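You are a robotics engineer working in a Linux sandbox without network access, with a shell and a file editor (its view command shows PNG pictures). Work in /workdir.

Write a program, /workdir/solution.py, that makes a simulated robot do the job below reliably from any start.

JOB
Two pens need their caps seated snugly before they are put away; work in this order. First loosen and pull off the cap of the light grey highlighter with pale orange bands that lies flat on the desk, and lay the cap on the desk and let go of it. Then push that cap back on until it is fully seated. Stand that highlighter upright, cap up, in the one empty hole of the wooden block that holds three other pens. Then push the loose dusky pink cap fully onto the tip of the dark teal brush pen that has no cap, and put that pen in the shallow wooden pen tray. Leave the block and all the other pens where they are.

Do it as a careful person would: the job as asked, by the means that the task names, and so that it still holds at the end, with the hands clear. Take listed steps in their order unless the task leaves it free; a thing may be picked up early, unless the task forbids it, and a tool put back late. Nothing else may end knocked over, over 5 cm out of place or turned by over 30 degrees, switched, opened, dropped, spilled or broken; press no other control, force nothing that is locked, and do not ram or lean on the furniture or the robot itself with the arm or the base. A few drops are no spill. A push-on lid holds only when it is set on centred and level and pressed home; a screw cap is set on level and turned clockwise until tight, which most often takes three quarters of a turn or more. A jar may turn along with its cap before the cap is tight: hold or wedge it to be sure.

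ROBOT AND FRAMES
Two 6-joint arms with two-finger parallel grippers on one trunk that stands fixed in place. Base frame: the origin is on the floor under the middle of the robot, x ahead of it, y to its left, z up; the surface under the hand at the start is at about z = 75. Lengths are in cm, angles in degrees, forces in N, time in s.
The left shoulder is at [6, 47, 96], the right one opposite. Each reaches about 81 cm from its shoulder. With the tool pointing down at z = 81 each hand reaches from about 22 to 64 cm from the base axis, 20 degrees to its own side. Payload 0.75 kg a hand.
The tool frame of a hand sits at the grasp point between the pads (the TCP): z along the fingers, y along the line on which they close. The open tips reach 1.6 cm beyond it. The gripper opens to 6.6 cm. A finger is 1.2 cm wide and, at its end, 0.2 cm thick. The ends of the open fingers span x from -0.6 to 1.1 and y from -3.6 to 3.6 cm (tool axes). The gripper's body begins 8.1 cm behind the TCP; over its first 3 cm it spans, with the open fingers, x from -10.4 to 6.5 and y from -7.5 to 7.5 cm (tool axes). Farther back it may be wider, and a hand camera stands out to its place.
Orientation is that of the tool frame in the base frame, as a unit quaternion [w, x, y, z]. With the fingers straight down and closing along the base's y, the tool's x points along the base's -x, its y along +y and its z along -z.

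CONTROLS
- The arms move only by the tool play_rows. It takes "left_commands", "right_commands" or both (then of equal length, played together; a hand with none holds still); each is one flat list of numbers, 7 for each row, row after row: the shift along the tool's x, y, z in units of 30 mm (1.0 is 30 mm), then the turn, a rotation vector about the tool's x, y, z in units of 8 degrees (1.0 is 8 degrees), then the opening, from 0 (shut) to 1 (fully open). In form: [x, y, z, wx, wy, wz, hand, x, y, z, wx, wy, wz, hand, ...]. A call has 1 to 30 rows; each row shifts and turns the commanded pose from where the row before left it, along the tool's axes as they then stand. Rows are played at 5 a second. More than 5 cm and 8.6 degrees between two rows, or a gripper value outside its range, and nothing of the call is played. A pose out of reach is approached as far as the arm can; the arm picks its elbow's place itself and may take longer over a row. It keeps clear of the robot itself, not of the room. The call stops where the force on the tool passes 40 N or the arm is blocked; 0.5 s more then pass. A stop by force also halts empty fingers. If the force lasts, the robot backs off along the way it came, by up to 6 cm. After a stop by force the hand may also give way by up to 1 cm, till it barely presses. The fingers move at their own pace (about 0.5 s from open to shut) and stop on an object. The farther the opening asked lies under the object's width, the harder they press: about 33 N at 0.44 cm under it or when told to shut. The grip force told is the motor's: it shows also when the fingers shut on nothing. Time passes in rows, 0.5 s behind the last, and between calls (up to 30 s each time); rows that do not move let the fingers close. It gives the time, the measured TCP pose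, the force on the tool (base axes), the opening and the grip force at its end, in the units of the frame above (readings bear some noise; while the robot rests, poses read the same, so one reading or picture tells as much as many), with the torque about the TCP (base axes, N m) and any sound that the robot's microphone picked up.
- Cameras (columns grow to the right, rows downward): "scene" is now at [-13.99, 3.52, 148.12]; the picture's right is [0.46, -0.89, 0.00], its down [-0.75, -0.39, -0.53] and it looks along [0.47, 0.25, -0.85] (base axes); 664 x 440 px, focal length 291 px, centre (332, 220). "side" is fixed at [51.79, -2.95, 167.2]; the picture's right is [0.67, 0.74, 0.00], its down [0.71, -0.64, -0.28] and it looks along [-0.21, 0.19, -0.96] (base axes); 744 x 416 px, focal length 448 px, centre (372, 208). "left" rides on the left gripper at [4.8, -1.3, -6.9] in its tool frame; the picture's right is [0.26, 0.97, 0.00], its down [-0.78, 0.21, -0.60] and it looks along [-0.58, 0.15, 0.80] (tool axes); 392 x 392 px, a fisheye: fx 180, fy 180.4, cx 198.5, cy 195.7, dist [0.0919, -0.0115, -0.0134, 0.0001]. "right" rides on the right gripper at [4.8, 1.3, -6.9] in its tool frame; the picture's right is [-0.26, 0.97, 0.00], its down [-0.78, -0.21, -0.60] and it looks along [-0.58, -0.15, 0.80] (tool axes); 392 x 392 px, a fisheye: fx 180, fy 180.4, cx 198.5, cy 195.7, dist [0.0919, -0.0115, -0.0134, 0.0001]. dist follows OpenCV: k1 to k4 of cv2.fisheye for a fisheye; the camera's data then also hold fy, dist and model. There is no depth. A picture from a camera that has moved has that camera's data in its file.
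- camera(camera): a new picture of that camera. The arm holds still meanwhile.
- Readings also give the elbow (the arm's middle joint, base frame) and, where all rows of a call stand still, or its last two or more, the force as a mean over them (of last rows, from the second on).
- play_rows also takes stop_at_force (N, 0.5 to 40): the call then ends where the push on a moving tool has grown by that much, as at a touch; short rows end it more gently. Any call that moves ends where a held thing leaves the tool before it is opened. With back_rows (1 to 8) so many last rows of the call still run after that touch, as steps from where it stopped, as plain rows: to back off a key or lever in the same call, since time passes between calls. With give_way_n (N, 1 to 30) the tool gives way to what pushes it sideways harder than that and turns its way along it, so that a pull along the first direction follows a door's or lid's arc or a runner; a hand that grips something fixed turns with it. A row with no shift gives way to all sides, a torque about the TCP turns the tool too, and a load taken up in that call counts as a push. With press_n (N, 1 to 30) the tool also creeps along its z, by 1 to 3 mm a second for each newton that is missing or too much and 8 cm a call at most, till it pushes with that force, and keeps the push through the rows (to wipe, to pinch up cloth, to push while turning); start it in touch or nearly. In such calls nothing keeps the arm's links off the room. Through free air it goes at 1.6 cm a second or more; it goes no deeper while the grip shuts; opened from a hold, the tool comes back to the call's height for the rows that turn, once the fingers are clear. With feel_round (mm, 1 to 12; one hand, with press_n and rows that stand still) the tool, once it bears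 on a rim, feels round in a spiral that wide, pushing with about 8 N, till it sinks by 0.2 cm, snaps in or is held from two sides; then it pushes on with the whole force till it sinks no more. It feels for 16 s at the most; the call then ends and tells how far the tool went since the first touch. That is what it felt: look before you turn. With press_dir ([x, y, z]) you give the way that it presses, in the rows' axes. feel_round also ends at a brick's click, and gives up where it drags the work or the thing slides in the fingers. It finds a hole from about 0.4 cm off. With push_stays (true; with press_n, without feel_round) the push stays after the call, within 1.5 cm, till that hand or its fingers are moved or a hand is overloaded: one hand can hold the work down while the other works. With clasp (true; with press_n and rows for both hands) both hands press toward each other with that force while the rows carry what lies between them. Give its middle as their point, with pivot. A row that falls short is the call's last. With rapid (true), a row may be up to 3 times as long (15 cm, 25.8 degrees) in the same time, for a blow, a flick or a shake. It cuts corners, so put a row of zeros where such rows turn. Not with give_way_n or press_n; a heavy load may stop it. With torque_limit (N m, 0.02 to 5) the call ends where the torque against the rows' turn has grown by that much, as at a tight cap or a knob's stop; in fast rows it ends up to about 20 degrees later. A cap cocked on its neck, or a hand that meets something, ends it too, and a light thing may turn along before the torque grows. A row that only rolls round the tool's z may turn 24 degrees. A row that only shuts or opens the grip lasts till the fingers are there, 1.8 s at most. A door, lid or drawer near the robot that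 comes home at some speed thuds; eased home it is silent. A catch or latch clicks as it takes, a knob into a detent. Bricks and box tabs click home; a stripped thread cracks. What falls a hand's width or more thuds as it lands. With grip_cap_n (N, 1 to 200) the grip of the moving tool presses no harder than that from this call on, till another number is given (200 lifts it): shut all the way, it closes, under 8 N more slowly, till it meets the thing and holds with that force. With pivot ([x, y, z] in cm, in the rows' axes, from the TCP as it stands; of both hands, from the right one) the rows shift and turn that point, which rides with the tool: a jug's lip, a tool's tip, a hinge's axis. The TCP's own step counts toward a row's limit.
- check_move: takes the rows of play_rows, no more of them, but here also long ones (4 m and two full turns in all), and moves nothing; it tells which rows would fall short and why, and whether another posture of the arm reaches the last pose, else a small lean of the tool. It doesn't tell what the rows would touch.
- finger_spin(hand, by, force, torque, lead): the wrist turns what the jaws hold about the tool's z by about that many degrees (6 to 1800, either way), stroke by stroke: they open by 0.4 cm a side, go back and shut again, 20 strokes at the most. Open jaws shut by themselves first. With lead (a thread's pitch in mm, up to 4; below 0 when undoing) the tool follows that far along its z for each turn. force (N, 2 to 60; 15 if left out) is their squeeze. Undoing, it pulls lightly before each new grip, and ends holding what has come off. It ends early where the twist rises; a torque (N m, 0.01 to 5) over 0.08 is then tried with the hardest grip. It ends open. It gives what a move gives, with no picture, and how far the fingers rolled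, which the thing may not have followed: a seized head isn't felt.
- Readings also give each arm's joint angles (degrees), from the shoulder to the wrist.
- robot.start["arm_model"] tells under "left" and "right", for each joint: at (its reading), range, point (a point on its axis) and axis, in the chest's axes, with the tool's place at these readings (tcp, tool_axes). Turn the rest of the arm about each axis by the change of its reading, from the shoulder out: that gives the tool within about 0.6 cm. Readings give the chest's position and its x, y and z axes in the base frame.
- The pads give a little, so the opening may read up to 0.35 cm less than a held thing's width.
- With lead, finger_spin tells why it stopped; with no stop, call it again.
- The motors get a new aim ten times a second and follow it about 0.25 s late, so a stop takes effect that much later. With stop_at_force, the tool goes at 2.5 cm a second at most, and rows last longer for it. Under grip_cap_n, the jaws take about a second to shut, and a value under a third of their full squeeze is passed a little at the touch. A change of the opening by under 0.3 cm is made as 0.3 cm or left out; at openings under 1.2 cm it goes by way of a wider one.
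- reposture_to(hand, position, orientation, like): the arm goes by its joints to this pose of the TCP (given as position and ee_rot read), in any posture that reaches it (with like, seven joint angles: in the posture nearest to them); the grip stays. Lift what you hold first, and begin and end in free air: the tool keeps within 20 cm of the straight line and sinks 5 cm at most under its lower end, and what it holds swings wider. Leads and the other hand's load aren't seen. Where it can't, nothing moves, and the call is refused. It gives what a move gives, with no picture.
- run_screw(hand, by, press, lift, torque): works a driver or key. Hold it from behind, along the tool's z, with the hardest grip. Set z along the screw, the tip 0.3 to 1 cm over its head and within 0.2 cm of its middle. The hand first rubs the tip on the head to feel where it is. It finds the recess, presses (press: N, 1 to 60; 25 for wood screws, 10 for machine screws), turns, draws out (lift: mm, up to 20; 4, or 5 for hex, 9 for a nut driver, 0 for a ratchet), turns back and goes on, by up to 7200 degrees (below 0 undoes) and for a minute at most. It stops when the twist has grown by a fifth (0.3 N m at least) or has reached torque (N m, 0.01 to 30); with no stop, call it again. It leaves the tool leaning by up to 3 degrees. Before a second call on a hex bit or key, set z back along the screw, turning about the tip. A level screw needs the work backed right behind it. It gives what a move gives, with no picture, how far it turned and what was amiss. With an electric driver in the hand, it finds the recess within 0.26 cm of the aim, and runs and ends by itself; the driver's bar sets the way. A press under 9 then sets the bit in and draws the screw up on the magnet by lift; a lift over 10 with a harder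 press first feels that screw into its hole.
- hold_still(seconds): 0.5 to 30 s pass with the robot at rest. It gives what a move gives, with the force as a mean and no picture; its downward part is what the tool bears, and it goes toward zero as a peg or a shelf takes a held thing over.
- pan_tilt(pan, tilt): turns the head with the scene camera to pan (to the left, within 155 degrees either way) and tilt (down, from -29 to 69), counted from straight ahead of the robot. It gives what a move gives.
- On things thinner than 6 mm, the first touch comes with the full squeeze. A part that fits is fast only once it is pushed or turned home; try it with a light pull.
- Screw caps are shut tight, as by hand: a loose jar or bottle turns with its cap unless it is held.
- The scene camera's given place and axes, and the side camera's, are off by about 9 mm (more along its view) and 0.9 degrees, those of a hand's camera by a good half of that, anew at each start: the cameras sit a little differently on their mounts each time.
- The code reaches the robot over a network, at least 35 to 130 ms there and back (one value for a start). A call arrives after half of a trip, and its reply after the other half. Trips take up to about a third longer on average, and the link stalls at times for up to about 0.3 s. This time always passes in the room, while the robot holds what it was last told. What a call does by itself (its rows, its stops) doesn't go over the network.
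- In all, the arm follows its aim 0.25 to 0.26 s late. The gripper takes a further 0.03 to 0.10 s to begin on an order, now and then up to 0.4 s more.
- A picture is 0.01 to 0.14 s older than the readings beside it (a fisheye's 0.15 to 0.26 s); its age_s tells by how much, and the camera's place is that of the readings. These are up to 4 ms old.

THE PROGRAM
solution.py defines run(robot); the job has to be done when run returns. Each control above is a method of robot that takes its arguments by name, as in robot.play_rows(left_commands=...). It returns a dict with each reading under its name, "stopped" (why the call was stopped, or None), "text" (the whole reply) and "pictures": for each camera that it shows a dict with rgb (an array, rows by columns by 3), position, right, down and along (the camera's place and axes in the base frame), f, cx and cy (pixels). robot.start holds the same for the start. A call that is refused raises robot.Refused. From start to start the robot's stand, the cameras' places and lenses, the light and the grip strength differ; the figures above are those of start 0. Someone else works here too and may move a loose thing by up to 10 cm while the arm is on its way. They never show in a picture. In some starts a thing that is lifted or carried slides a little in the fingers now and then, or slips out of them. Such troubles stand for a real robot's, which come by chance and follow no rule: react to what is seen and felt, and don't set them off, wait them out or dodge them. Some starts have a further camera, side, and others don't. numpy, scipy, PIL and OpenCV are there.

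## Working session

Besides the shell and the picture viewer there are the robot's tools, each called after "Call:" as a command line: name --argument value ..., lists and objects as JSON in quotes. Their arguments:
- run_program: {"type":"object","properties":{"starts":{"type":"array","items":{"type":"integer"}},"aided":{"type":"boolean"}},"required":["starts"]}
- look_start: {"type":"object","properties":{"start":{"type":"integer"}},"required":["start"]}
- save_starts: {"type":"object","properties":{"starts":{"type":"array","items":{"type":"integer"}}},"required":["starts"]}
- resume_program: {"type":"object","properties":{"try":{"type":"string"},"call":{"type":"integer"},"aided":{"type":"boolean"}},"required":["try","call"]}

Start 0 reads:
time: 0.0
left_position: [33.48, 25.06, 107.32]
left_ee_rot: [-0.004, 0.001, 1.0, 0.003]
left_force: [0.2, 0.4, -0.3]
left_moment: [0.01, 0.02, -0.02]
left_gripper_width: 6.6
left_gripper_force: 0.0
left_joint angles: [38.6, -1.1, 0.0, 88.8, 0.0, 92.8, 38.5]
left_elbow: [10.21, 43.6, 126.11]
right_position: [35.28, -2.69, 98.98]
right_ee_rot: [-0.004, 0.0, 1.0, -0.006]
right_force: [0.9, 1.4, 1.1]
right_moment: [-0.04, 0.05, 0.04]
right_gripper_width: 6.6
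right_gripper_force: 0.1
right_joint angles: [56.5, 39.4, 0.0, 43.8, 0.0, 97.7, 56.4]
right_elbow: [19.0, -27.3, 115.4]
chest position: [-0.0, -0.0, 96.02]
chest axes: [[1.0, -0.0002, 0.0], [0.0002, 1.0, 0.0], [0.0, 0.0, 1.0]]
head pan, tilt: [27.7, 57.9]
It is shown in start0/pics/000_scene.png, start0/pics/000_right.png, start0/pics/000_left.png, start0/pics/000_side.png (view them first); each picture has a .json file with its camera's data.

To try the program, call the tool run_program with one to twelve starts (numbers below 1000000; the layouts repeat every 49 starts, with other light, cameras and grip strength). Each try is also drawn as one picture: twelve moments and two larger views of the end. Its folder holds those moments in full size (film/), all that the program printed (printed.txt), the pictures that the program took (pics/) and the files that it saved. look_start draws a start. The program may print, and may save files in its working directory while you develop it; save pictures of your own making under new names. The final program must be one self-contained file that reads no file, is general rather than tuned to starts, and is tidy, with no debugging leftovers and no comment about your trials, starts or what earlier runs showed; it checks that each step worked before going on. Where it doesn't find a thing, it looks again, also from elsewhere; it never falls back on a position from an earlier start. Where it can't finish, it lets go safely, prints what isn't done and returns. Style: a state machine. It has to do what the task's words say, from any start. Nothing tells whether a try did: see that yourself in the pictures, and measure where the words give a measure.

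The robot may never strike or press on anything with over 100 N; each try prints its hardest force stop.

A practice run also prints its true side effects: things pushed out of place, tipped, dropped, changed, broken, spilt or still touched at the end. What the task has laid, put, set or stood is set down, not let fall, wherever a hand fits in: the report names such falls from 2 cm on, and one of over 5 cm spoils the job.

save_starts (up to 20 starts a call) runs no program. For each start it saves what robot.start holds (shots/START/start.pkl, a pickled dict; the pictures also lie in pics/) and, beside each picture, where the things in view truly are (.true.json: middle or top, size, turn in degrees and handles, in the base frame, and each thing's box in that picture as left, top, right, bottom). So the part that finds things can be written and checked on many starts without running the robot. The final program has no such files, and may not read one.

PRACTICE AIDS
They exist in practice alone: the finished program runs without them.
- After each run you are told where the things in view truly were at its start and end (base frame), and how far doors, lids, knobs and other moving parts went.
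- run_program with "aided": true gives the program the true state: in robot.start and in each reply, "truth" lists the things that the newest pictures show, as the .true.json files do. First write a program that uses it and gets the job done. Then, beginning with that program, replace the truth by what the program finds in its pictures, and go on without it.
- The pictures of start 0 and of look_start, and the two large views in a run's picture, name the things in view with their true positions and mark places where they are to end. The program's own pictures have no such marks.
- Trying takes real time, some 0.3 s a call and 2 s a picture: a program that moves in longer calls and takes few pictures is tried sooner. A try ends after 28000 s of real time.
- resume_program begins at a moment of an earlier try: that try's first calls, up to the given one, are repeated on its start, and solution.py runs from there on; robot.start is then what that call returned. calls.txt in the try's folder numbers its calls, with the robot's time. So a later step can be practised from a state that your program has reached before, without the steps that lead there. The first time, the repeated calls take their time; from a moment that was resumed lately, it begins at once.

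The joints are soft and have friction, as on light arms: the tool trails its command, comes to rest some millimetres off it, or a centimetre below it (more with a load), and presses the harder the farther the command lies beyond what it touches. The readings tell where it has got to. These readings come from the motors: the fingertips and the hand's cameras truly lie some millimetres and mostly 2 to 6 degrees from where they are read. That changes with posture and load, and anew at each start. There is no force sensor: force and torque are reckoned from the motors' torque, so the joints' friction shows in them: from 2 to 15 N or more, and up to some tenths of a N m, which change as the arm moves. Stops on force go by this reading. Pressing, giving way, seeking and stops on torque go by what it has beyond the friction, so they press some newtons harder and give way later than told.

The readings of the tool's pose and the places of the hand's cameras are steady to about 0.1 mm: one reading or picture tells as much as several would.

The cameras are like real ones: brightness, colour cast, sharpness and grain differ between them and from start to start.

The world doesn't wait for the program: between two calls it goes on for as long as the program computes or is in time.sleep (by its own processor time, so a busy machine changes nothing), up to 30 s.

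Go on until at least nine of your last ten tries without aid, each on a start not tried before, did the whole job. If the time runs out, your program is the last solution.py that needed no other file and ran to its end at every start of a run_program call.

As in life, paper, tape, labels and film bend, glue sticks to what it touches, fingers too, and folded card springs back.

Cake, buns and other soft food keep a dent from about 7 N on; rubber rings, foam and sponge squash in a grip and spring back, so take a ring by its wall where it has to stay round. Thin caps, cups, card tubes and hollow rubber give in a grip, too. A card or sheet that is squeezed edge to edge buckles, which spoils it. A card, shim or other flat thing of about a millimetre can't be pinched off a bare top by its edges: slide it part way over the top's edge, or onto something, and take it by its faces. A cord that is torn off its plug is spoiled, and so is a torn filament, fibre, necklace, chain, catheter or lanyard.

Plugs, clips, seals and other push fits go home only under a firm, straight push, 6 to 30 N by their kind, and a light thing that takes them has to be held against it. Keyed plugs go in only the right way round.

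```bash
cd /workdir; ls -laR . | head -60; for f in start0/pics/*.json; do echo $f; cat $f; echo; done; nproc; free -g; python3 -c "import cv2, numpy, scipy; print(cv2.__version__, numpy.__version__, scipy.__version__)"
```

```text
.:
total 16
drwxr-xr-x  4 agent agent 4096 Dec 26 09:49 .
drwxr-xr-x 22 root  root  4096 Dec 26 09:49 ..
drwxr-xr-x  2 agent agent 4096 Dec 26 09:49 pics
drwxr-xr-x  3 agent agent 4096 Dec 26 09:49 start0

./pics:
total 8
drwxr-xr-x 2 agent agent 4096 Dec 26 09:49 .
drwxr-xr-x 4 agent agent 4096 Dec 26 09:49 ..

./start0:
total 12
drwxr-xr-x 3 agent agent 4096 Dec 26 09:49 .
drwxr-xr-x 4 agent agent 4096 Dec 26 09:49 ..
drwxr-xr-x 2 agent agent 4096 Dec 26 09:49 pics

./start0/pics:
total 1488
drwxr-xr-x 2 agent agent   4096 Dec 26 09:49 .
drwxr-xr-x 3 agent agent   4096 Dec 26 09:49 ..
-rw-r--r-- 1 agent agent    271 Jan  1  1970 000_left.json
-rw-r--r-- 1 agent agent 246116 Jan  1  1970 000_left.png
-rw-r--r-- 1 agent agent    273 Jan  1  1970 000_right.json
-rw-r--r-- 1 agent agent 225714 Jan  1  1970 000_right.png
-rw-r--r-- 1 agent agent    195 Jan  1  1970 000_scene.json
-rw-r--r-- 1 agent agent 466466 Jan  1  1970 000_scene.png
-rw-r--r-- 1 agent agent    194 Jan  1  1970 000_side.json
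-rw-r--r-- 1 agent agent 550847 Jan  1  1970 000_side.png
start0/pics/000_left.json
{"position": [28.72, 23.77, 114.34], "right": [-0.2545, 0.9671, 0.0087], "down": [0.7808, 0.2002, 0.5918], "along": [0.5706, 0.1574, -0.806], "f": 180.0, "cx": 198.5, "cy": 195.7, "fy": 180.4, "dist": [0.0919, -0.0115, -0.0134, 0.0001], "model": "fisheye", "age_s": 0.23}
start0/pics/000_right.json
{"position": [30.5, -1.28, 105.93], "right": [0.2558, 0.9666, -0.0139], "down": [0.7815, -0.1983, 0.5916], "along": [0.569, -0.1621, -0.8061], "f": 180.0, "cx": 198.5, "cy": 195.7, "fy": 180.4, "dist": [0.0919, -0.0115, -0.0134, 0.0001], "model": "fisheye", "age_s": 0.202}
start0/pics/000_scene.json
{"position": [-13.99, 3.52, 148.12], "right": [0.4644, -0.8856, 0.0], "down": [-0.7505, -0.3936, -0.5309], "along": [0.4701, 0.2466, -0.8475], "f": 290.9, "cx": 332.0, "cy": 220.0, "age_s": 0.05}
start0/pics/000_side.json
{"position": [51.79, -2.95, 167.2], "right": [0.6717, 0.7408, 0.0], "down": [0.7109, -0.6446, -0.2812], "along": [-0.2083, 0.1889, -0.9596], "f": 447.7, "cx": 372.0, "cy": 208.0, "age_s": 0.027}
2
               total        used        free      shared  buff/cache   available
Mem:               3           0           3           0           0           3
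Swap:              0           0           0
4.12.0 2.3.5 1.16.1
```

View /workdir/start0/pics/000_scene.png

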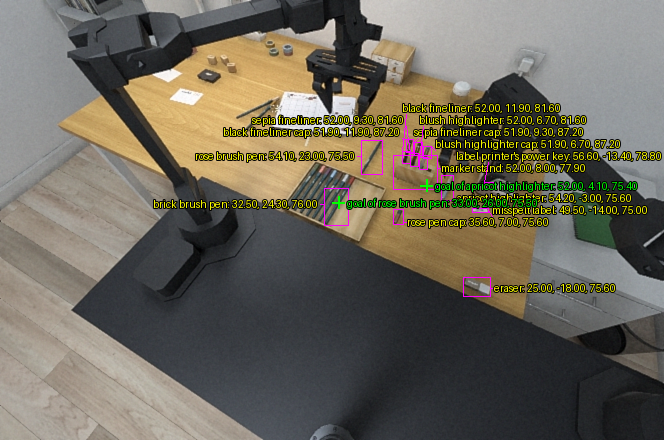

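View /workdir/start0/pics/000_right.png

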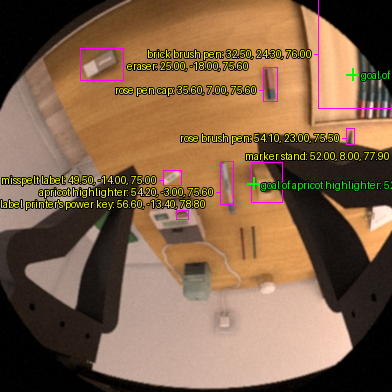

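View /workdir/start0/pics/000_left.png

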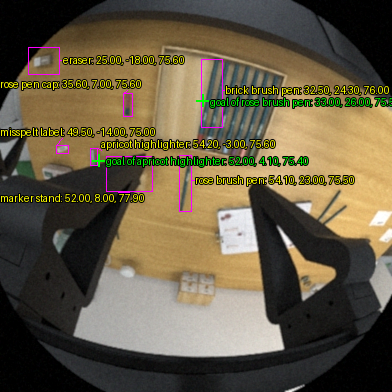

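View /workdir/start0/pics/000_side.png

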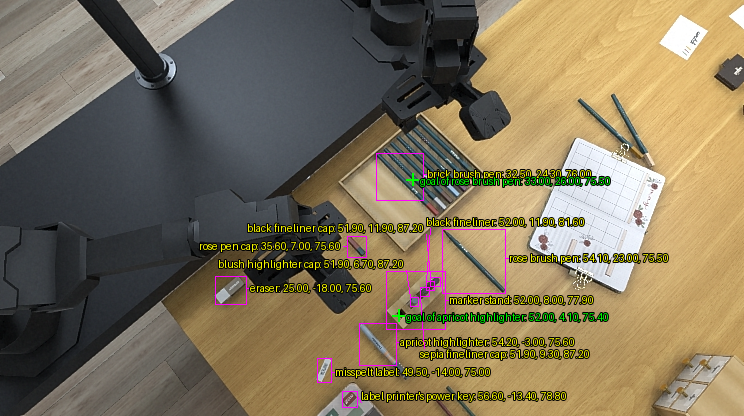

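Call:
save_starts --starts '[0,1,2,3,4,5,6,7,8,9,10,11,12,13,14,15,16,17,18,19]'

```text
shots/0: start.pkl, pics/000_scene.true.json, pics/000_right.true.json, pics/000_left.true.json, pics/000_side.true.json
shots/1: start.pkl, pics/000_scene.true.json, pics/000_right.true.json, pics/000_left.true.json, pics/000_side.true.json
shots/2: start.pkl, pics/000_scene.true.json, pics/000_right.true.json, pics/000_left.true.json, pics/000_side.true.json
shots/3: start.pkl, pics/000_scene.true.json, pics/000_right.true.json, pics/000_left.true.json, pics/000_side.true.json
shots/4: start.pkl, pics/000_scene.true.json, pics/000_right.true.json, pics/000_left.true.json, pics/000_side.true.json
shots/5: start.pkl, pics/000_scene.true.json, pics/000_right.true.json, pics/000_left.true.json, pics/000_side.true.json
shots/6: start.pkl, pics/000_scene.true.json, pics/000_right.true.json, pics/000_left.true.json, pics/000_side.true.json
shots/7: start.pkl, pics/000_scene.true.json, pics/000_right.true.json, pics/000_left.true.json, pics/000_side.true.json
shots/8: start.pkl, pics/000_scene.true.json, pics/000_right.true.json, pics/000_left.true.json, pics/000_side.true.json
shots/9: start.pkl, pics/000_scene.true.json, pics/000_right.true.json, pics/000_left.true.json, pics/000_side.true.json
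shots/10: start.pkl, pics/000_scene.true.json, pics/000_right.true.json, pics/000_left.true.json, pics/000_side.true.json
shots/11: start.pkl, pics/000_scene.true.json, pics/000_right.true.json, pics/000_left.true.json, pics/000_side.true.json
shots/12: start.pkl, pics/000_scene.true.json, pics/000_right.true.json, pics/000_left.true.json, pics/000_side.true.json
shots/13: start.pkl, pics/000_scene.true.json, pics/000_right.true.json, pics/000_left.true.json, pics/000_side.true.json
shots/14: start.pkl, pics/000_scene.true.json, pics/000_right.true.json, pics/000_left.true.json, pics/000_side.true.json
shots/15: start.pkl, pics/000_scene.true.json, pics/000_right.true.json, pics/000_left.true.json, pics/000_side.true.json
shots/16: start.pkl, pics/000_scene.true.json, pics/000_right.true.json, pics/000_left.true.json, pics/000_side.true.json
shots/17: start.pkl, pics/000_scene.true.json, pics/000_right.true.json, pics/000_left.true.json, pics/000_side.true.json
shots/18: start.pkl, pics/000_scene.true.json, pics/000_right.true.json, pics/000_left.true.json, pics/000_side.true.json
shots/19: start.pkl, pics/000_scene.true.json, pics/000_right.true.json, pics/000_left.true.json, pics/000_side.true.json
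```

```bash
cd /workdir; ls -la shots/0 shots/0/pics; python3 -c "
import pickle, json
s=pickle.load(open('shots/0/start.pkl','rb'))
for k,v in s.items():
    if k=='pictures':
        for c,p in v.items():
            print(c,{a:(b.shape if a=='rgb' else b) for a,b in p.items()})
    else: print(k,':',v)
"; cat shots/0/pics/000_side.true.json
```

```text
shots/0:
total 2684
drwxr-xr-x  3 agent agent    4096 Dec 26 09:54 .
drwxr-xr-x 22 agent agent    4096 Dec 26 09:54 ..
drwxr-xr-x  2 agent agent    4096 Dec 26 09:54 pics
-rw-r--r--  1 agent agent 2732270 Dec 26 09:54 start.pkl

shots/0/pics:
total 1484
drwxr-xr-x 2 agent agent   4096 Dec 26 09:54 .
drwxr-xr-x 3 agent agent   4096 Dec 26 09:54 ..
-rw-r--r-- 1 agent agent    271 Jan  1  1970 000_left.json
-rw-r--r-- 1 agent agent 246289 Jan  1  1970 000_left.png
-rw-r--r-- 1 agent agent   2364 Jan  1  1970 000_left.true.json
-rw-r--r-- 1 agent agent    273 Jan  1  1970 000_right.json
-rw-r--r-- 1 agent agent 222747 Jan  1  1970 000_right.png
-rw-r--r-- 1 agent agent   2398 Jan  1  1970 000_right.true.json
-rw-r--r-- 1 agent agent    195 Jan  1  1970 000_scene.json
-rw-r--r-- 1 agent agent 468929 Jan  1  1970 000_scene.png
-rw-r--r-- 1 agent agent   2577 Jan  1  1970 000_scene.true.json
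-rw-r--r-- 1 agent agent    194 Jan  1  1970 000_side.json
-rw-r--r-- 1 agent agent 528400 Jan  1  1970 000_side.png
-rw-r--r-- 1 agent agent   2519 Jan  1  1970 000_side.true.json
stopped : None
text : time: 0.0
left_position: [33.48, 25.06, 107.32]
left_ee_rot: [-0.004, 0.001, 1.0, 0.003]
left_force: [0.2, 0.4, -0.3]
left_moment: [0.01, 0.02, -0.02]
left_gripper_width: 6.6
left_gripper_force: 0.0
left_joint angles: [38.6, -1.1, 0.0, 88.8, 0.0, 92.8, 38.5]
left_elbow: [10.21, 43.6, 126.11]
right_position: [35.28, -2.69, 98.98]
right_ee_rot: [-0.004, 0.0, 1.0, -0.006]
right_force: [0.9, 1.4, 1.1]
right_moment: [-0.04, 0.05, 0.04]
right_gripper_width: 6.6
right_gripper_force: 0.1
right_joint angles: [56.5, 39.4, 0.0, 43.8, 0.0, 97.7, 56.4]
right_elbow: [19.0, -27.3, 115.4]
chest position: [-0.0, -0.0, 96.02]
chest axes: [[1.0, -0.0002, 0.0], [0.0002, 1.0, 0.0], [0.0, 0.0, 1.0]]
head pan, tilt: [27.7, 57.9]
time : 0.0
left_position : [33.48, 25.06, 107.32]
left_ee_rot : [-0.004, 0.001, 1.0, 0.003]
left_force : [0.2, 0.4, -0.3]
left_moment : [0.01, 0.02, -0.02]
left_gripper_width : 6.6
left_gripper_force : 0.0
left_joint angles : [38.6, -1.1, 0.0, 88.8, 0.0, 92.8, 38.5]
left_elbow : [10.21, 43.6, 126.11]
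right_position : [35.28, -2.69, 98.98]
right_ee_rot : [-0.004, 0.0, 1.0, -0.006]
right_force : [0.9, 1.4, 1.1]
right_moment : [-0.04, 0.05, 0.04]
right_gripper_width : 6.6
right_gripper_force : 0.1
right_joint angles : [56.5, 39.4, 0.0, 43.8, 0.0, 97.7, 56.4]
right_elbow : [19.0, -27.3, 115.4]
chest position : [-0.0, -0.0, 96.02]
chest axes : [[1.0, -0.0002, 0.0], [0.0002, 1.0, 0.0], [0.0, 0.0, 1.0]]
head pan, tilt : [27.7, 57.9]
scene {'position': array([-13.99,   3.52, 148.12]), 'right': array([ 0.4644, -0.8856,  0.    ]), 'down': array([-0.7505, -0.3936, -0.5309]), 'along': array([ 0.4701,  0.2466, -0.8475]), 'f': 290.9, 'cx': 332.0, 'cy': 220.0, 'age_s': 0.05, 'rgb': (440, 664, 3)}
right {'position': array([ 30.5 ,  -1.28, 105.93]), 'right': array([ 0.2558,  0.9666, -0.0139]), 'down': array([ 0.7815, -0.1983,  0.5916]), 'along': array([ 0.569 , -0.1621, -0.8061]), 'f': 180.0, 'cx': 198.5, 'cy': 195.7, 'fy': 180.4, 'dist': array([ 0.0919, -0.0115, -0.0134,  0.0001]), 'model': 'fisheye', 'age_s': 0.202, 'rgb': (392, 392, 3)}
left {'position': array([ 28.72,  23.77, 114.34]), 'right': array([-0.2545,  0.9671,  0.0087]), 'down': array([0.7808, 0.2002, 0.5918]), 'along': array([ 0.5706,  0.1574, -0.806 ]), 'f': 180.0, 'cx': 198.5, 'cy': 195.7, 'fy': 180.4, 'dist': array([ 0.0919, -0.0115, -0.0134,  0.0001]), 'model': 'fisheye', 'age_s': 0.23, 'rgb': (392, 392, 3)}
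side {'position': array([ 51.79,  -2.95, 167.2 ]), 'right': array([0.6717, 0.7408, 0.    ]), 'down': array([ 0.7109, -0.6446, -0.2812]), 'along': array([-0.2083,  0.1889, -0.9596]), 'f': 447.7, 'cx': 372.0, 'cy': 208.0, 'age_s': 0.027, 'rgb': (416, 744, 3)}
arm_model : {'left': {'at': [38.61, -1.1, 0.01, 88.82, -0.04, 92.85, 38.5], 'range': [[-175.0, 175.0], [-104.0, 70.0], [0.0, 0.0], [2.0, 178.0], [-175.0, 175.0], [-105.0, 126.0], [-175.0, 175.0]], 'point': [[6.0, 47.0, -4.8], [6.0, 47.0, 0.0], [6.0, 47.0, 0.0], [10.2, 43.64, 30.11], [25.82, 31.17, 30.9], [33.63, 24.94, 31.3], [33.55, 25.01, 20.83]], 'axis': [[0.0, 0.0, -1.0], [0.624, 0.7814, 0.0], [0.0, 0.0, 0.0], [0.624, 0.7814, 0.0], [-0.7808, 0.6235, -0.0398], [0.624, 0.7814, 0.0007], [0.0073, -0.0068, 1.0]], 'slides': [False, False, False, False, False, False, False], 'tcp': [33.49, 25.07, 11.33], 'tool_axes': [[-1.0, 0.001, 0.0065], [0.001, 1.0, 0.0068], [-0.0065, 0.0068, -1.0]]}, 'right': {'at': [56.53, 39.4, 0.0, 43.78, 0.05, 97.7, 56.45], 'range': [[-175.0, 175.0], [-104.0, 70.0], [0.0, 0.0], [2.0, 178.0], [-175.0, 175.0], [-105.0, 126.0], [-175.0, 175.0]], 'point': [[6.0, -47.0, -4.81], [6.0, -47.0, 0.0], [6.0, -47.0, 0.0], [19.04, -27.28, 19.4], [29.99, -10.71, 21.77], [35.47, -2.43, 22.96], [35.37, -2.56, 12.49]], 'axis': [[0.0, 0.0, 1.0], [-0.8341, 0.5516, 0.0], [0.0, 0.0, 0.0], [-0.8341, 0.5516, 0.0], [0.5477, 0.8282, 0.1187], [-0.8342, 0.5515, 0.0008], [-0.0092, -0.0124, -0.9999]], 'slides': [False, False, False, False, False, False, False], 'tcp': [35.29, -2.68, 2.99], 'tool_axes': [[-1.0, -0.0006, 0.0084], [-0.0007, 0.9999, -0.0124], [-0.0084, -0.0124, -0.9999]]}}
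{"time_s": 0.0, "things": [{"name": "apricot highlighter", "centre": [54.2, -3.0, 75.6], "size": [1.1, 1.1, 12.4], "yaw": -90.0, "tilt": 90, "foot_top_z": [75.0, 76.1], "box": [359, 323, 396, 365]}, {"name": "marker stand's hole", "top": [52.0, 4.1, 75.4], "size": [1.4, 1.4], "yaw": -90.0}, {"name": "rose brush pen", "centre": [54.1, 23.0, 75.5], "size": [1.0, 1.0, 17.9], "yaw": -90.0, "tilt": 90, "foot_top_z": [75.0, 76.0], "box": [442, 229, 505, 293]}, {"name": "pen tray", "top": [33.0, 26.0, 75.5], "size": [24.0, 19.8], "yaw": -90.0}, {"name": "blush highlighter cap", "centre": [51.9, 6.7, 87.2], "size": [1.4, 1.1, 3.6], "yaw": 0.0, "tilt": 0, "foot_top_z": [85.4, 89.0], "box": [410, 297, 418, 306]}, {"name": "sepia fineliner cap", "centre": [51.9, 9.3, 87.2], "size": [1.4, 1.1, 3.6], "yaw": 0.0, "tilt": 0, "foot_top_z": [85.4, 89.0], "box": [420, 287, 429, 296]}, {"name": "black fineliner cap", "centre": [51.9, 11.9, 87.2], "size": [1.4, 1.1, 3.6], "yaw": 0.0, "tilt": 0, "foot_top_z": [85.4, 89.0], "box": [430, 277, 440, 286]}, {"name": "rose pen cap", "centre": [35.6, 7.0, 75.6], "size": [1.4, 1.2, 4.8], "yaw": -90.0, "tilt": 91, "foot_top_z": [75.0, 76.2], "box": [347, 236, 366, 257]}, {"name": "blush highlighter", "centre": [52.0, 6.7, 81.6], "size": [1.1, 1.1, 12.4], "yaw": 0.0, "tilt": 0, "foot_top_z": [75.4, 87.8]}, {"name": "sepia fineliner", "centre": [52.0, 9.3, 81.6], "size": [1.1, 1.1, 12.4], "yaw": 0.0, "tilt": 0, "foot_top_z": [75.4, 87.8]}, {"name": "black fineliner", "centre": [52.0, 11.9, 81.6], "size": [1.1, 1.1, 12.4], "yaw": 0.0, "tilt": 0, "foot_top_z": [75.4, 87.8], "box": [426, 281, 434, 290]}, {"name": "marker stand", "centre": [52.0, 8.0, 77.9], "size": [11.2, 4.6, 5.8], "yaw": -90.0, "tilt": 0, "foot_top_z": [75.0, 80.8], "box": [386, 271, 445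, 329]}, {"name": "misspelt label", "centre": [49.5, -14.0, 75.0], "size": [4.4, 1.2, 0.0], "yaw": -66.0, "tilt": 0, "foot_top_z": [75.0, 75.0], "box": [317, 358, 331, 382]}, {"name": "eraser", "centre": [25.0, -18.0, 75.6], "size": [6.0, 2.2, 1.2], "yaw": -90.0, "tilt": 0, "foot_top_z": [75.0, 76.2], "box": [215, 276, 246, 304]}, {"name": "label printer's power key", "centre": [56.6, -13.4, 78.8], "handles": [[56.6, -13.4, 79.1]], "moves": "slides", "axis": [0.0, 0.0, -1.0], "now": -0.0, "shut_open": [0.0, 0.2], "box": [342, 391, 357, 407]}, {"name": "brick brush pen", "centre": [32.5, 24.3, 76.0], "size": [1.0, 1.0, 17.9], "yaw": -90.0, "tilt": 90, "foot_top_z": [75.5, 76.6], "box": [376, 153, 423, 200]}]}
```

Call:
save_starts --starts '[20,21,22,23,24,25,26,27,28,29]'

```text
shots/20: start.pkl, pics/000_scene.true.json, pics/000_right.true.json, pics/000_left.true.json, pics/000_side.true.json
shots/21: start.pkl, pics/000_scene.true.json, pics/000_right.true.json, pics/000_left.true.json, pics/000_side.true.json
shots/22: start.pkl, pics/000_scene.true.json, pics/000_right.true.json, pics/000_left.true.json, pics/000_side.true.json
shots/23: start.pkl, pics/000_scene.true.json, pics/000_right.true.json, pics/000_left.true.json, pics/000_side.true.json
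shots/24: start.pkl, pics/000_scene.true.json, pics/000_right.true.json, pics/000_left.true.json, pics/000_side.true.json
shots/25: start.pkl, pics/000_scene.true.json, pics/000_right.true.json, pics/000_left.true.json, pics/000_side.true.json
shots/26: start.pkl, pics/000_scene.true.json, pics/000_right.true.json, pics/000_left.true.json, pics/000_side.true.json
shots/27: start.pkl, pics/000_scene.true.json, pics/000_right.true.json, pics/000_left.true.json, pics/000_side.true.json
shots/28: start.pkl, pics/000_scene.true.json, pics/000_right.true.json, pics/000_left.true.json, pics/000_side.true.json
shots/29: start.pkl, pics/000_scene.true.json, pics/000_right.true.json, pics/000_left.true.json, pics/000_side.true.json
```

```bash
cd /workdir; cat > summ.py <<'EOF'
import pickle, json, glob, sys
for s in range(30):
    st=pickle.load(open(f'shots/{s}/start.pkl','rb'))
    th={}
    for f in glob.glob(f'shots/{s}/pics/*.true.json'):
        for t in json.load(open(f))['things']:
            th[t['name']]=t
    print('==',s, list(st['pictures']), st['left_position'], st['right_position'], st['head pan, tilt'], st['chest position'])
    for n,t in th.items():
        if any(k in n for k in ('fineliner','blush')) : 
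            if 'cap' in n: continue
        print('   ',n,t.get('centre',t.get('top')),t.get('size'),t.get('yaw'),t.get('tilt'))
EOF
python3 summ.py | head -230
```

```text
== 0 ['scene', 'right', 'left', 'side'] [33.48, 25.06, 107.32] [35.28, -2.69, 98.98] [27.7, 57.9] [-0.0, -0.0, 96.02]
    apricot highlighter [54.2, -3.0, 75.6] [1.1, 1.1, 12.4] -90.0 90
    marker stand's hole [52.0, 4.1, 75.4] [1.4, 1.4] -90.0 None
    rose brush pen [54.1, 23.0, 75.5] [1.0, 1.0, 17.9] -90.0 90
    pen tray [33.0, 26.0, 75.5] [24.0, 19.8] -90.0 None
    rose pen cap [35.6, 7.0, 75.6] [1.4, 1.2, 4.8] -90.0 91
    blush highlighter [52.0, 6.7, 81.6] [1.1, 1.1, 12.4] 0.0 0
    sepia fineliner [52.0, 9.3, 81.6] [1.1, 1.1, 12.4] 0.0 0
    black fineliner [52.0, 11.9, 81.6] [1.1, 1.1, 12.4] 0.0 0
    marker stand [52.0, 8.0, 77.9] [11.2, 4.6, 5.8] -90.0 0
    misspelt label [49.5, -14.0, 75.0] [4.4, 1.2, 0.0] -66.0 0
    eraser [25.0, -18.0, 75.6] [6.0, 2.2, 1.2] -90.0 0
    label printer's power key [56.6, -13.4, 78.8] None None None
    brick brush pen [32.5, 24.3, 76.0] [1.0, 1.0, 17.9] -90.0 90
== 1 ['scene', 'right', 'left', 'side'] [32.35, 14.39, 106.2] [27.54, -9.11, 107.97] [-2.5, 58.2] [-0.0, 0.01, 96.02]
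    apricot highlighter [54.2, -13.0, 75.6] [1.1, 1.1, 12.4] -90.0 90
    marker stand's hole [52.0, -5.9, 75.4] [1.4, 1.4] -90.0 None
    rose brush pen [54.0, 13.0, 75.5] [1.0, 1.0, 17.9] -90.0 90
    pen tray [33.0, 16.0, 75.8] [25.0, 20.8, 1.6] -90.0 0
    brick brush pen [32.5, 14.3, 76.0] [1.0, 1.0, 17.9] -90.0 90
    mist brush pen [32.7, 16.3, 76.0] [1.0, 1.0, 17.9] -90.0 90
    cocoa brush pen [32.6, 18.4, 76.0] [1.0, 1.0, 17.9] -90.0 90
    sky brush pen [32.5, 20.4, 76.0] [1.0, 1.0, 17.9] -90.0 90
    brick pen cap [40.0, 14.3, 76.1] [1.4, 1.2, 4.8] -90.0 90
    plum brush pen [32.7, 22.5, 76.0] [1.0, 1.0, 17.9] -90.0 90
    mist pen cap [40.2, 16.3, 76.1] [1.4, 1.2, 4.8] -90.0 90
    cocoa pen cap [40.1, 18.4, 76.1] [1.4, 1.2, 4.8] -90.0 90
    sky pen cap [40.0, 20.4, 76.1] [1.4, 1.2, 4.8] -90.0 90
== 2 ['scene', 'right', 'left', 'side'] [34.41, 23.79, 104.61] [28.38, -5.89, 104.32] [8.4, 49.3] [0.0, -0.0, 96.01]
    apricot highlighter [54.2, -8.0, 75.6] [1.1, 1.1, 12.4] -90.0 90
    marker stand's hole [52.0, -0.9, 75.4] [1.4, 1.4] -90.0 None
    rose brush pen [54.0, 18.0, 75.5] [1.0, 1.0, 17.9] -90.0 90
    pen tray [33.0, 21.0, 75.8] [25.0, 20.8, 1.6] -90.0 0
    cocoa brush pen [32.6, 23.4, 76.0] [1.0, 1.0, 17.9] -90.0 90
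    mist brush pen [32.7, 21.3, 76.0] [1.0, 1.0, 17.9] -90.0 90
    sky brush pen [32.5, 25.4, 76.0] [1.0, 1.0, 17.9] -90.0 90
    plum brush pen [32.7, 27.5, 76.0] [1.0, 1.0, 17.9] -90.0 90
    brick brush pen [32.5, 19.3, 76.0] [1.0, 1.0, 17.9] -90.0 90
    cocoa pen cap [40.1, 23.4, 76.1] [1.4, 1.2, 4.8] -90.0 90
    sky pen cap [40.0, 25.4, 76.1] [1.4, 1.2, 4.8] -90.0 90
    mist pen cap [40.2, 21.3, 76.1] [1.4, 1.2, 4.8] -90.0 90
    coral brush pen [32.6, 29.5, 76.0] [1.0, 1.0, 17.9] -90.0 90
    brick pen cap [40.0, 19.3, 76.1] [1.4, 1.2, 4.8] -90.0 90
== 3 ['scene', 'right', 'left', 'side'] [36.64, 29.0, 97.31] [35.32, -2.11, 100.37] [24.2, 53.5] [0.0, 0.01, 95.99]
    apricot highlighter [54.2, -3.0, 75.6] [1.1, 1.1, 12.4] -90.0 90
    marker stand's hole [52.0, 4.1, 75.4] [1.4, 1.4] -90.0 None
    rose brush pen [54.1, 23.0, 75.5] [1.0, 1.0, 17.9] -90.0 90
    pen tray [33.0, 26.0, 75.8] [25.0, 20.8, 1.6] -90.0 0
    cocoa pen cap [40.1, 28.4, 76.1] [1.4, 1.2, 4.8] -90.0 90
    sky pen cap [40.0, 30.4, 76.1] [1.4, 1.2, 4.8] -90.0 90
    mist pen cap [40.2, 26.3, 76.1] [1.4, 1.2, 4.8] -90.0 90
    plum pen cap [40.2, 32.5, 76.1] [1.4, 1.2, 4.8] -90.0 90
    cocoa brush pen [32.6, 28.4, 76.0] [1.0, 1.0, 17.9] -90.0 90
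    sky brush pen [32.5, 30.4, 76.0] [1.0, 1.0, 17.9] -90.0 90
    brick pen cap [40.0, 24.3, 76.1] [1.4, 1.2, 4.8] -90.0 90
    mist brush pen [32.7, 26.3, 76.0] [1.0, 1.0, 17.9] -90.0 90
    plum brush pen [32.7, 32.5, 76.0] [1.0, 1.0, 17.9] -90.0 90
    coral pen cap [40.1, 34.5, 76.1] [1.4, 1.2, 4.8] -90.0 90
    brick brush pen [32.5, 24.3, 76.0] [1.0, 1.0, 17.9] -90.0 90
== 4 ['scene', 'right', 'left', 'side'] [32.58, 13.93, 100.8] [33.92, -10.15, 101.02] [-5.4, 61.8] [0.01, 0.0, 95.99]
    apricot highlighter [54.2, -13.0, 75.6] [1.1, 1.1, 12.4] -90.0 90
    marker stand's hole [52.0, -5.9, 75.4] [1.4, 1.4] -90.0 None
    rose brush pen [54.0, 13.0, 75.5] [1.0, 1.0, 17.9] -90.0 90
    pen tray [33.0, 16.0, 75.8] [25.0, 20.8, 1.6] -90.0 0
    brick brush pen [32.5, 14.3, 76.0] [1.0, 1.0, 17.9] -90.0 90
    mist brush pen [32.7, 16.3, 76.0] [1.0, 1.0, 17.9] -90.0 90
    cocoa brush pen [32.6, 18.4, 76.0] [1.0, 1.0, 17.9] -90.0 90
    sky brush pen [32.5, 20.4, 76.0] [1.0, 1.0, 17.9] -90.0 90
    brick pen cap [40.0, 14.3, 76.1] [1.4, 1.2, 4.8] -90.0 90
    mist pen cap [40.2, 16.3, 76.1] [1.4, 1.2, 4.8] -90.0 90
    cocoa pen cap [40.1, 18.4, 76.1] [1.4, 1.2, 4.8] -90.0 90
    plum brush pen [32.7, 22.5, 76.0] [1.0, 1.0, 17.9] -90.0 90
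== 5 ['scene', 'right', 'left', 'side'] [37.53, 18.43, 98.92] [28.03, -7.31, 105.22] [-1.0, 49.6] [0.01, -0.0, 96.01]
    apricot highlighter [54.2, -8.0, 75.6] [1.1, 1.1, 12.4] -90.0 90
    marker stand's hole [52.0, -0.9, 75.4] [1.4, 1.4] -90.0 None
    rose brush pen [54.1, 18.0, 75.5] [1.0, 1.0, 17.9] -90.0 90
    pen tray [33.0, 21.0, 75.8] [25.0, 20.8, 1.6] -90.0 0
    brick pen cap [40.0, 19.3, 76.1] [1.4, 1.2, 4.8] -90.0 90
    mist pen cap [40.2, 21.3, 76.1] [1.4, 1.2, 4.8] -90.0 90
    cocoa pen cap [40.1, 23.4, 76.1] [1.4, 1.2, 4.8] -90.0 90
    brick brush pen [32.5, 19.3, 76.0] [1.0, 1.0, 17.9] -90.0 90
    mist brush pen [32.7, 21.3, 76.0] [1.0, 1.0, 17.9] -90.0 90
    sky pen cap [40.0, 25.4, 76.1] [1.4, 1.2, 4.8] -90.0 90
    cocoa brush pen [32.6, 23.4, 76.0] [1.0, 1.0, 17.9] -90.0 90
    sky brush pen [32.5, 25.4, 76.0] [1.0, 1.0, 17.9] -90.0 90
== 6 ['scene', 'right', 'left', 'side'] [42.82, 34.55, 105.68] [35.19, -3.84, 102.32] [18.2, 58.0] [0.02, -0.01, 96.0]
    apricot highlighter [54.2, -3.0, 75.6] [1.1, 1.1, 12.4] -90.0 90
    marker stand's hole [52.0, 4.1, 75.4] [1.4, 1.4] -90.0 None
    rose brush pen [54.1, 23.0, 75.5] [1.0, 1.0, 17.9] -90.0 90
    pen tray [33.0, 26.0, 75.5] [24.0, 19.8] -90.0 None
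    rose pen cap [35.6, 7.0, 75.6] [1.4, 1.2, 4.8] -90.0 91
    blush highlighter [52.0, 6.7, 81.6] [1.1, 1.1, 12.4] 0.0 0
    coral pen cap [40.1, 34.5, 76.1] [1.4, 1.2, 4.8] -90.0 90
    plum pen cap [40.2, 32.5, 76.1] [1.4, 1.2, 4.8] -90.0 90
    moss pen cap [40.0, 36.6, 76.1] [1.4, 1.2, 4.8] -90.0 90
    sepia fineliner [52.0, 9.3, 81.6] [1.1, 1.1, 12.4] 0.0 0
    sky pen cap [40.0, 30.4, 76.1] [1.4, 1.2, 4.8] -90.0 90
    cocoa pen cap [40.1, 28.4, 76.1] [1.4, 1.2, 4.8] -90.0 90
    mist pen cap [40.2, 26.3, 76.1] [1.4, 1.2, 4.8] -90.0 90
== 7 ['scene', 'right', 'left', 'side'] [32.15, 14.94, 104.0] [34.06, -9.63, 100.12] [12.8, 46.1] [-0.01, -0.02, 96.0]
    apricot highlighter [54.2, -13.0, 75.6] [1.1, 1.1, 12.4] -90.0 90
    marker stand's hole [52.0, -5.9, 75.4] [1.4, 1.4] -90.0 None
    rose brush pen [54.0, 13.0, 75.5] [1.0, 1.0, 17.9] -90.0 90
    pen tray [33.0, 16.0, 75.8] [25.0, 20.8, 1.6] -90.0 0
    rose pen cap [35.6, -3.0, 75.6] [1.4, 1.2, 4.8] -90.0 91
    blush highlighter [52.0, -3.3, 81.6] [1.1, 1.1, 12.4] 0.0 0
    sepia fineliner [52.0, -0.7, 81.6] [1.1, 1.1, 12.4] 0.0 0
    brick brush pen [32.5, 14.3, 76.0] [1.0, 1.0, 17.9] -90.0 90
    mist brush pen [32.7, 16.3, 76.0] [1.0, 1.0, 17.9] -90.0 90
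    cocoa brush pen [32.6, 18.4, 76.0] [1.0, 1.0, 17.9] -90.0 90
    sky brush pen [32.5, 20.4, 76.0] [1.0, 1.0, 17.9] -90.0 90
    black fineliner [52.0, 1.9, 81.6] [1.1, 1.1, 12.4] 0.0 0
== 8 ['scene', 'right', 'left', 'side'] [37.43, 18.66, 97.75] [34.29, -8.72, 98.08] [10.0, 55.1] [0.0, 0.0, 96.01]
    apricot highlighter [54.2, -8.0, 75.6] [1.1, 1.1, 12.4] -90.0 90
    marker stand's hole [52.0, -0.9, 75.4] [1.4, 1.4] -90.0 None
    rose brush pen [54.0, 18.0, 75.5] [1.0, 1.0, 17.9] -90.0 90
    pen tray [33.0, 21.0, 75.8] [25.0, 20.8, 1.6] -90.0 0
    brick pen cap [40.0, 19.3, 76.1] [1.4, 1.2, 4.8] -90.0 90
    mist pen cap [40.2, 21.3, 76.1] [1.4, 1.2, 4.8] -90.0 90
    cocoa pen cap [40.1, 23.4, 76.1] [1.4, 1.2, 4.8] -90.0 90
    brick brush pen [32.5, 19.3, 76.0] [1.0, 1.0, 17.9] -90.0 90
    mist brush pen [32.7, 21.3, 76.0] [1.0, 1.0, 17.9] -90.0 90
    sky pen cap [40.0, 25.4, 76.1] [1.4, 1.2, 4.8] -90.0 90
    cocoa brush pen [32.6, 23.4, 76.0] [1.0, 1.0, 17.9] -90.0 90
    plum pen cap [40.2, 27.5, 76.1] [1.4, 1.2, 4.8] -90.0 90
== 9 ['scene', 'right', 'left', 'side'] [34.34, 30.65, 104.85] [28.51, -5.35, 106.3] [3.0, 56.9] [0.02, 0.01, 95.99]
    apricot highlighter [54.2, -3.0, 75.6] [1.1, 1.1, 12.4] -90.0 90
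    marker stand's hole [52.0, 4.1, 75.4] [1.4, 1.4] -90.0 None
    rose brush pen [54.1, 23.0, 75.5] [1.0, 1.0, 17.9] -90.0 90
    pen tray [33.0, 26.0, 75.5] [24.0, 19.8] -90.0 None
    sky brush pen [32.5, 30.4, 76.0] [1.0, 1.0, 17.9] -90.0 90
    plum brush pen [32.7, 32.5, 76.0] [1.0, 1.0, 17.9] -90.0 90
    cocoa brush pen [32.6, 28.4, 76.0] [1.0, 1.0, 17.9] -90.0 90
    coral brush pen [32.6, 34.5, 76.0] [1.0, 1.0, 17.9] -90.0 90
    sky pen cap [40.0, 30.4, 76.1] [1.4, 1.2, 4.8] -90.0 90
    mist brush pen [32.7, 26.3, 76.0] [1.0, 1.0, 17.9] -90.0 90
    plum pen cap [40.2, 32.5, 76.1] [1.4, 1.2, 4.8] -90.0 90
    cocoa pen cap [40.1, 28.4, 76.1] [1.4, 1.2, 4.8] -90.0 90
    moss brush pen [32.5, 36.6, 76.0] [1.0, 1.0, 17.9] -90.0 90
    coral pen cap [40.1, 34.5, 76.1] [1.4, 1.2, 4.8] -90.0 90
    mist pen cap [40.2, 26.3, 76.1] [1.4, 1.2, 4.8] -90.0 90
    brick brush pen [32.5, 24.3, 76.0] [1.0, 1.0, 17.9] -90.0 90
== 10 ['scene', 'right', 'left', 'side'] [37.45, 18.55, 98.73] [27.53, -9.03, 105.41] [9.7, 59.7] [0.0, 0.01, 95.99]
    apricot highlighter [54.2, -13.0, 75.6] [1.1, 1.1, 12.4] -90.0 90
    marker stand's hole [52.0, -5.9, 75.4] [1.4, 1.4] -90.0 None
    rose brush pen [54.0, 13.0, 75.5] [1.0, 1.0, 17.9] -90.0 90
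    pen tray [33.0, 16.0, 75.8] [25.0, 20.8, 1.6] -90.0 0
    cocoa pen cap [40.1, 18.4, 76.1] [1.4, 1.2, 4.8] -90.0 90
    mist pen cap [40.2, 16.3, 76.1] [1.4, 1.2, 4.8] -90.0 90
    sky pen cap [40.0, 20.4, 76.1] [1.4, 1.2, 4.8] -90.0 90
    brick pen cap [40.0, 14.3, 76.1] [1.4, 1.2, 4.8] -90.0 90
    plum pen cap [40.2, 22.5, 76.1] [1.4, 1.2, 4.8] -90.0 90
    cocoa brush pen [32.6, 18.4, 76.0] [1.0, 1.0, 17.9] -90.0 90
    mist brush pen [32.7, 16.3, 76.0] [1.0, 1.0, 17.9] -90.0 90
    sky brush pen [32.5, 20.4, 76.0] [1.0, 1.0, 17.9] -90.0 90
    brick brush pen [32.5, 14.3, 76.0] [1.0, 1.0, 17.9] -90.0 90
    plum brush pen [32.7, 22.5, 76.0] [1.0, 1.0, 17.9] -90.0 90
    coral pen cap [40.1, 24.5, 76.1] [1.4, 1.2, 4.8] -90.0 90
== 11 ['scene', 'right', 'left', 'side'] [41.56, 27.1, 99.04] [28.23, -6.46, 104.65] [9.7, 45.2] [0.0, 0.01, 96.02]
    apricot highlighter [54.2, -8.0, 75.6] [1.1, 1.1, 12.4] -90.0 90
    marker stand's hole [52.0, -0.9, 75.4] [1.4, 1.4] -90.0 None
    rose brush pen [54.0, 18.0, 75.5] [1.0, 1.0, 17.9] -90.0 90
    pen tray [33.0, 21.0, 75.5] [24.0, 19.8] -90.0 None
    plum pen cap [40.2, 27.5, 76.1] [1.4, 1.2, 4.8] -90.0 90
    sky pen cap [40.0, 25.4, 76.1] [1.4, 1.2, 4.8] -90.0 90
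    coral pen cap [40.1, 29.5, 76.1] [1.4, 1.2, 4.8] -90.0 90
    cocoa pen cap [40.1, 23.4, 76.1] [1.4, 1.2, 4.8] -90.0 90
    moss pen cap [40.0, 31.6, 76.1] [1.4, 1.2, 4.8] -90.0 90
    mist pen cap [40.2, 21.3, 76.1] [1.4, 1.2, 4.8] -90.0 90
    brick pen cap [40.0, 19.3, 76.1] [1.4, 1.2, 4.8] -90.0 90
    plum brush pen [32.7, 27.5, 76.0] [1.0, 1.0, 17.9] -90.0 90
    sky brush pen [32.5, 25.4, 76.0] [1.0, 1.0, 17.9] -90.0 90
    coral brush pen [32.6, 29.5, 76.0] [1.0, 1.0, 17.9] -90.0 90
    cocoa brush pen [32.6, 23.4, 76.0] [1.0, 1.0, 17.9] -90.0 90
== 12 ['scene', 'right', 'left', 'side'] [38.51, 31.82, 105.89] [28.9, -2.45, 106.0] [2.2, 48.4] [0.01, -0.01, 95.99]
    apricot highlighter [54.2, -3.0, 75.6] [1.1, 1.1, 12.4] -90.0 90
    marker stand's hole [52.0, 4.1, 75.4] [1.4, 1.4] -90.0 None
    rose brush pen [54.1, 23.0, 75.5] [1.0, 1.0, 17.9] -90.0 90
    pen tray [33.0, 26.0, 75.5] [24.0, 19.8] -90.0 None
    plum pen cap [40.2, 32.5, 76.1] [1.4, 1.2, 4.8] -90.0 90
    sky pen cap [40.0, 30.4, 76.1] [1.4, 1.2, 4.8] -90.0 90
    coral pen cap [40.1, 34.5, 76.1] [1.4, 1.2, 4.8] -90.0 90
    cocoa pen cap [40.1, 28.4, 76.1] [1.4, 1.2, 4.8] -90.0 90
    moss pen cap [40.0, 36.6, 76.1] [1.4, 1.2, 4.8] -90.0 90
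    mist pen cap [40.2, 26.3, 76.1] [1.4, 1.2, 4.8] -90.0 90
    plum brush pen [32.7, 32.5, 76.0] [1.0, 1.0, 17.9] -90.0 90
    sky brush pen [32.5, 30.4, 76.0] [1.0, 1.0, 17.9] -90.0 90
    coral brush pen [32.6, 34.5, 76.0] [1.0, 1.0, 17.9] -90.0 90
    brick pen cap [40.0, 24.3, 76.1] [1.4, 1.2, 4.8] -90.0 90
== 13 ['scene', 'right', 'left', 'side'] [39.39, 14.05, 97.3] [31.93, -15.32, 103.06] [8.0, 45.5] [-0.01, -0.01, 96.01]
    apricot highlighter [54.2, -13.0, 75.6] [1.1, 1.1, 12.4] -90.0 90
    marker stand's hole [52.0, -5.9, 75.4] [1.4, 1.4] -90.0 None
    rose brush pen [54.0, 13.0, 75.5] [1.0, 1.0, 17.9] -90.0 90
    pen tray [33.0, 16.0, 75.8] [25.0, 20.8, 1.6] -90.0 0
    brick pen cap [40.0, 14.3, 76.1] [1.4, 1.2, 4.8] -90.0 90
    mist pen cap [40.2, 16.3, 76.1] [1.4, 1.2, 4.8] -90.0 90
    cocoa pen cap [40.1, 18.4, 76.1] [1.4, 1.2, 4.8] -90.0 90
    sky pen cap [40.0, 20.4, 76.1] [1.4, 1.2, 4.8] -90.0 90
    brick brush pen [32.5, 14.3, 76.0] [1.0, 1.0, 17.9] -90.0 90
    mist brush pen [32.7, 16.3, 76.0] [1.0, 1.0, 17.9] -90.0 90
    cocoa brush pen [32.6, 18.4, 76.0] [1.0, 1.0, 17.9] -90.0 90
    plum pen cap [40.2, 22.5, 76.1] [1.4, 1.2, 4.8] -90.0 90
== 14 ['scene', 'right', 'left', 'side'] [35.2, 22.64, 107.55] [27.19, -9.99, 107.35] [14.6, 59.2] [0.01, -0.01, 96.01]
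    apricot highlighter [54.2, -8.0, 75.6] [1.1, 1.1, 12.4] -90.0 90
    marker stand's hole [52.0, -0.9, 75.4] [1.4, 1.4] -90.0 None
    rose brush pen [54.1, 18.0, 75.5] [1.0, 1.0, 17.9] -90.0 90
    pen tray [33.0, 21.0, 75.5] [24.0, 19.8] -90.0 None
    cocoa brush pen [32.6, 23.4, 76.0] [1.0, 1.0, 17.9] -90.0 90
    mist brush pen [32.7, 21.3, 76.0] [1.0, 1.0, 17.9] -90.0 90
    cocoa pen cap [40.1, 23.4, 76.1] [1.4, 1.2, 4.8] -90.0 90
    sky brush pen [32.5, 25.4, 76.0] [1.0, 1.0, 17.9] -90.0 90
    mist pen cap [40.2, 21.3, 76.1] [1.4, 1.2, 4.8] -90.0 90
    sky pen cap [40.0, 25.4, 76.1] [1.4, 1.2, 4.8] -90.0 90
    brick brush pen [32.5, 19.3, 76.0] [1.0, 1.0, 17.9] -90.0 90
    brick pen cap [40.0, 19.3, 76.1] [1.4, 1.2, 4.8] -90.0 90
    plum brush pen [32.7, 27.5, 76.0] [1.0, 1.0, 17.9] -90.0 90
    plum pen cap [40.2, 27.5, 76.1] [1.4, 1.2, 4.8] -90.0 90
== 15 ['scene', 'right', 'left', 'side'] [43.33, 33.67, 99.93] [28.02, -7.39, 105.72] [13.8, 62.2] [0.02, 0.01, 95.99]
    apricot highlighter [54.2, -3.0, 75.6] [1.1, 1.1, 12.4] -90.0 90
    marker stand's hole [52.0, 4.1, 75.4] [1.4, 1.4] -90.0 None
    rose brush pen [54.0, 23.0, 75.5] [1.0, 1.0, 17.9] -90.0 90
    pen tray [33.0, 26.0, 75.5] [24.0, 19.8] -90.0 None
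    plum pen cap [40.2, 32.5, 76.1] [1.4, 1.2, 4.8] -90.0 90
    coral pen cap [40.1, 34.5, 76.1] [1.4, 1.2, 4.8] -90.0 90
    moss pen cap [40.0, 36.6, 76.1] [1.4, 1.2, 4.8] -90.0 90
    sky pen cap [40.0, 30.4, 76.1] [1.4, 1.2, 4.8] -90.0 90
    cocoa pen cap [40.1, 28.4, 76.1] [1.4, 1.2, 4.8] -90.0 90
    mist pen cap [40.2, 26.3, 76.1] [1.4, 1.2, 4.8] -90.0 90
    brick pen cap [40.0, 24.3, 76.1] [1.4, 1.2, 4.8] -90.0 90
    plum brush pen [32.7, 32.5, 76.0] [1.0, 1.0, 17.9] -90.0 90Traceback (most recent call last):
  File "/workdir/summ.py", line 12, in <module>
    print('   ',n,t.get('centre',t.get('top')),t.get('size'),t.get('yaw'),t.get('tilt'))
    ~~~~~^^^^^^^^^^^^^^^^^^^^^^^^^^^^^^^^^^^^^^^^^^^^^^^^^^^^^^^^^^^^^^^^^^^^^^^^^^^^^^^
BrokenPipeError: [Errno 32] Broken pipe
```

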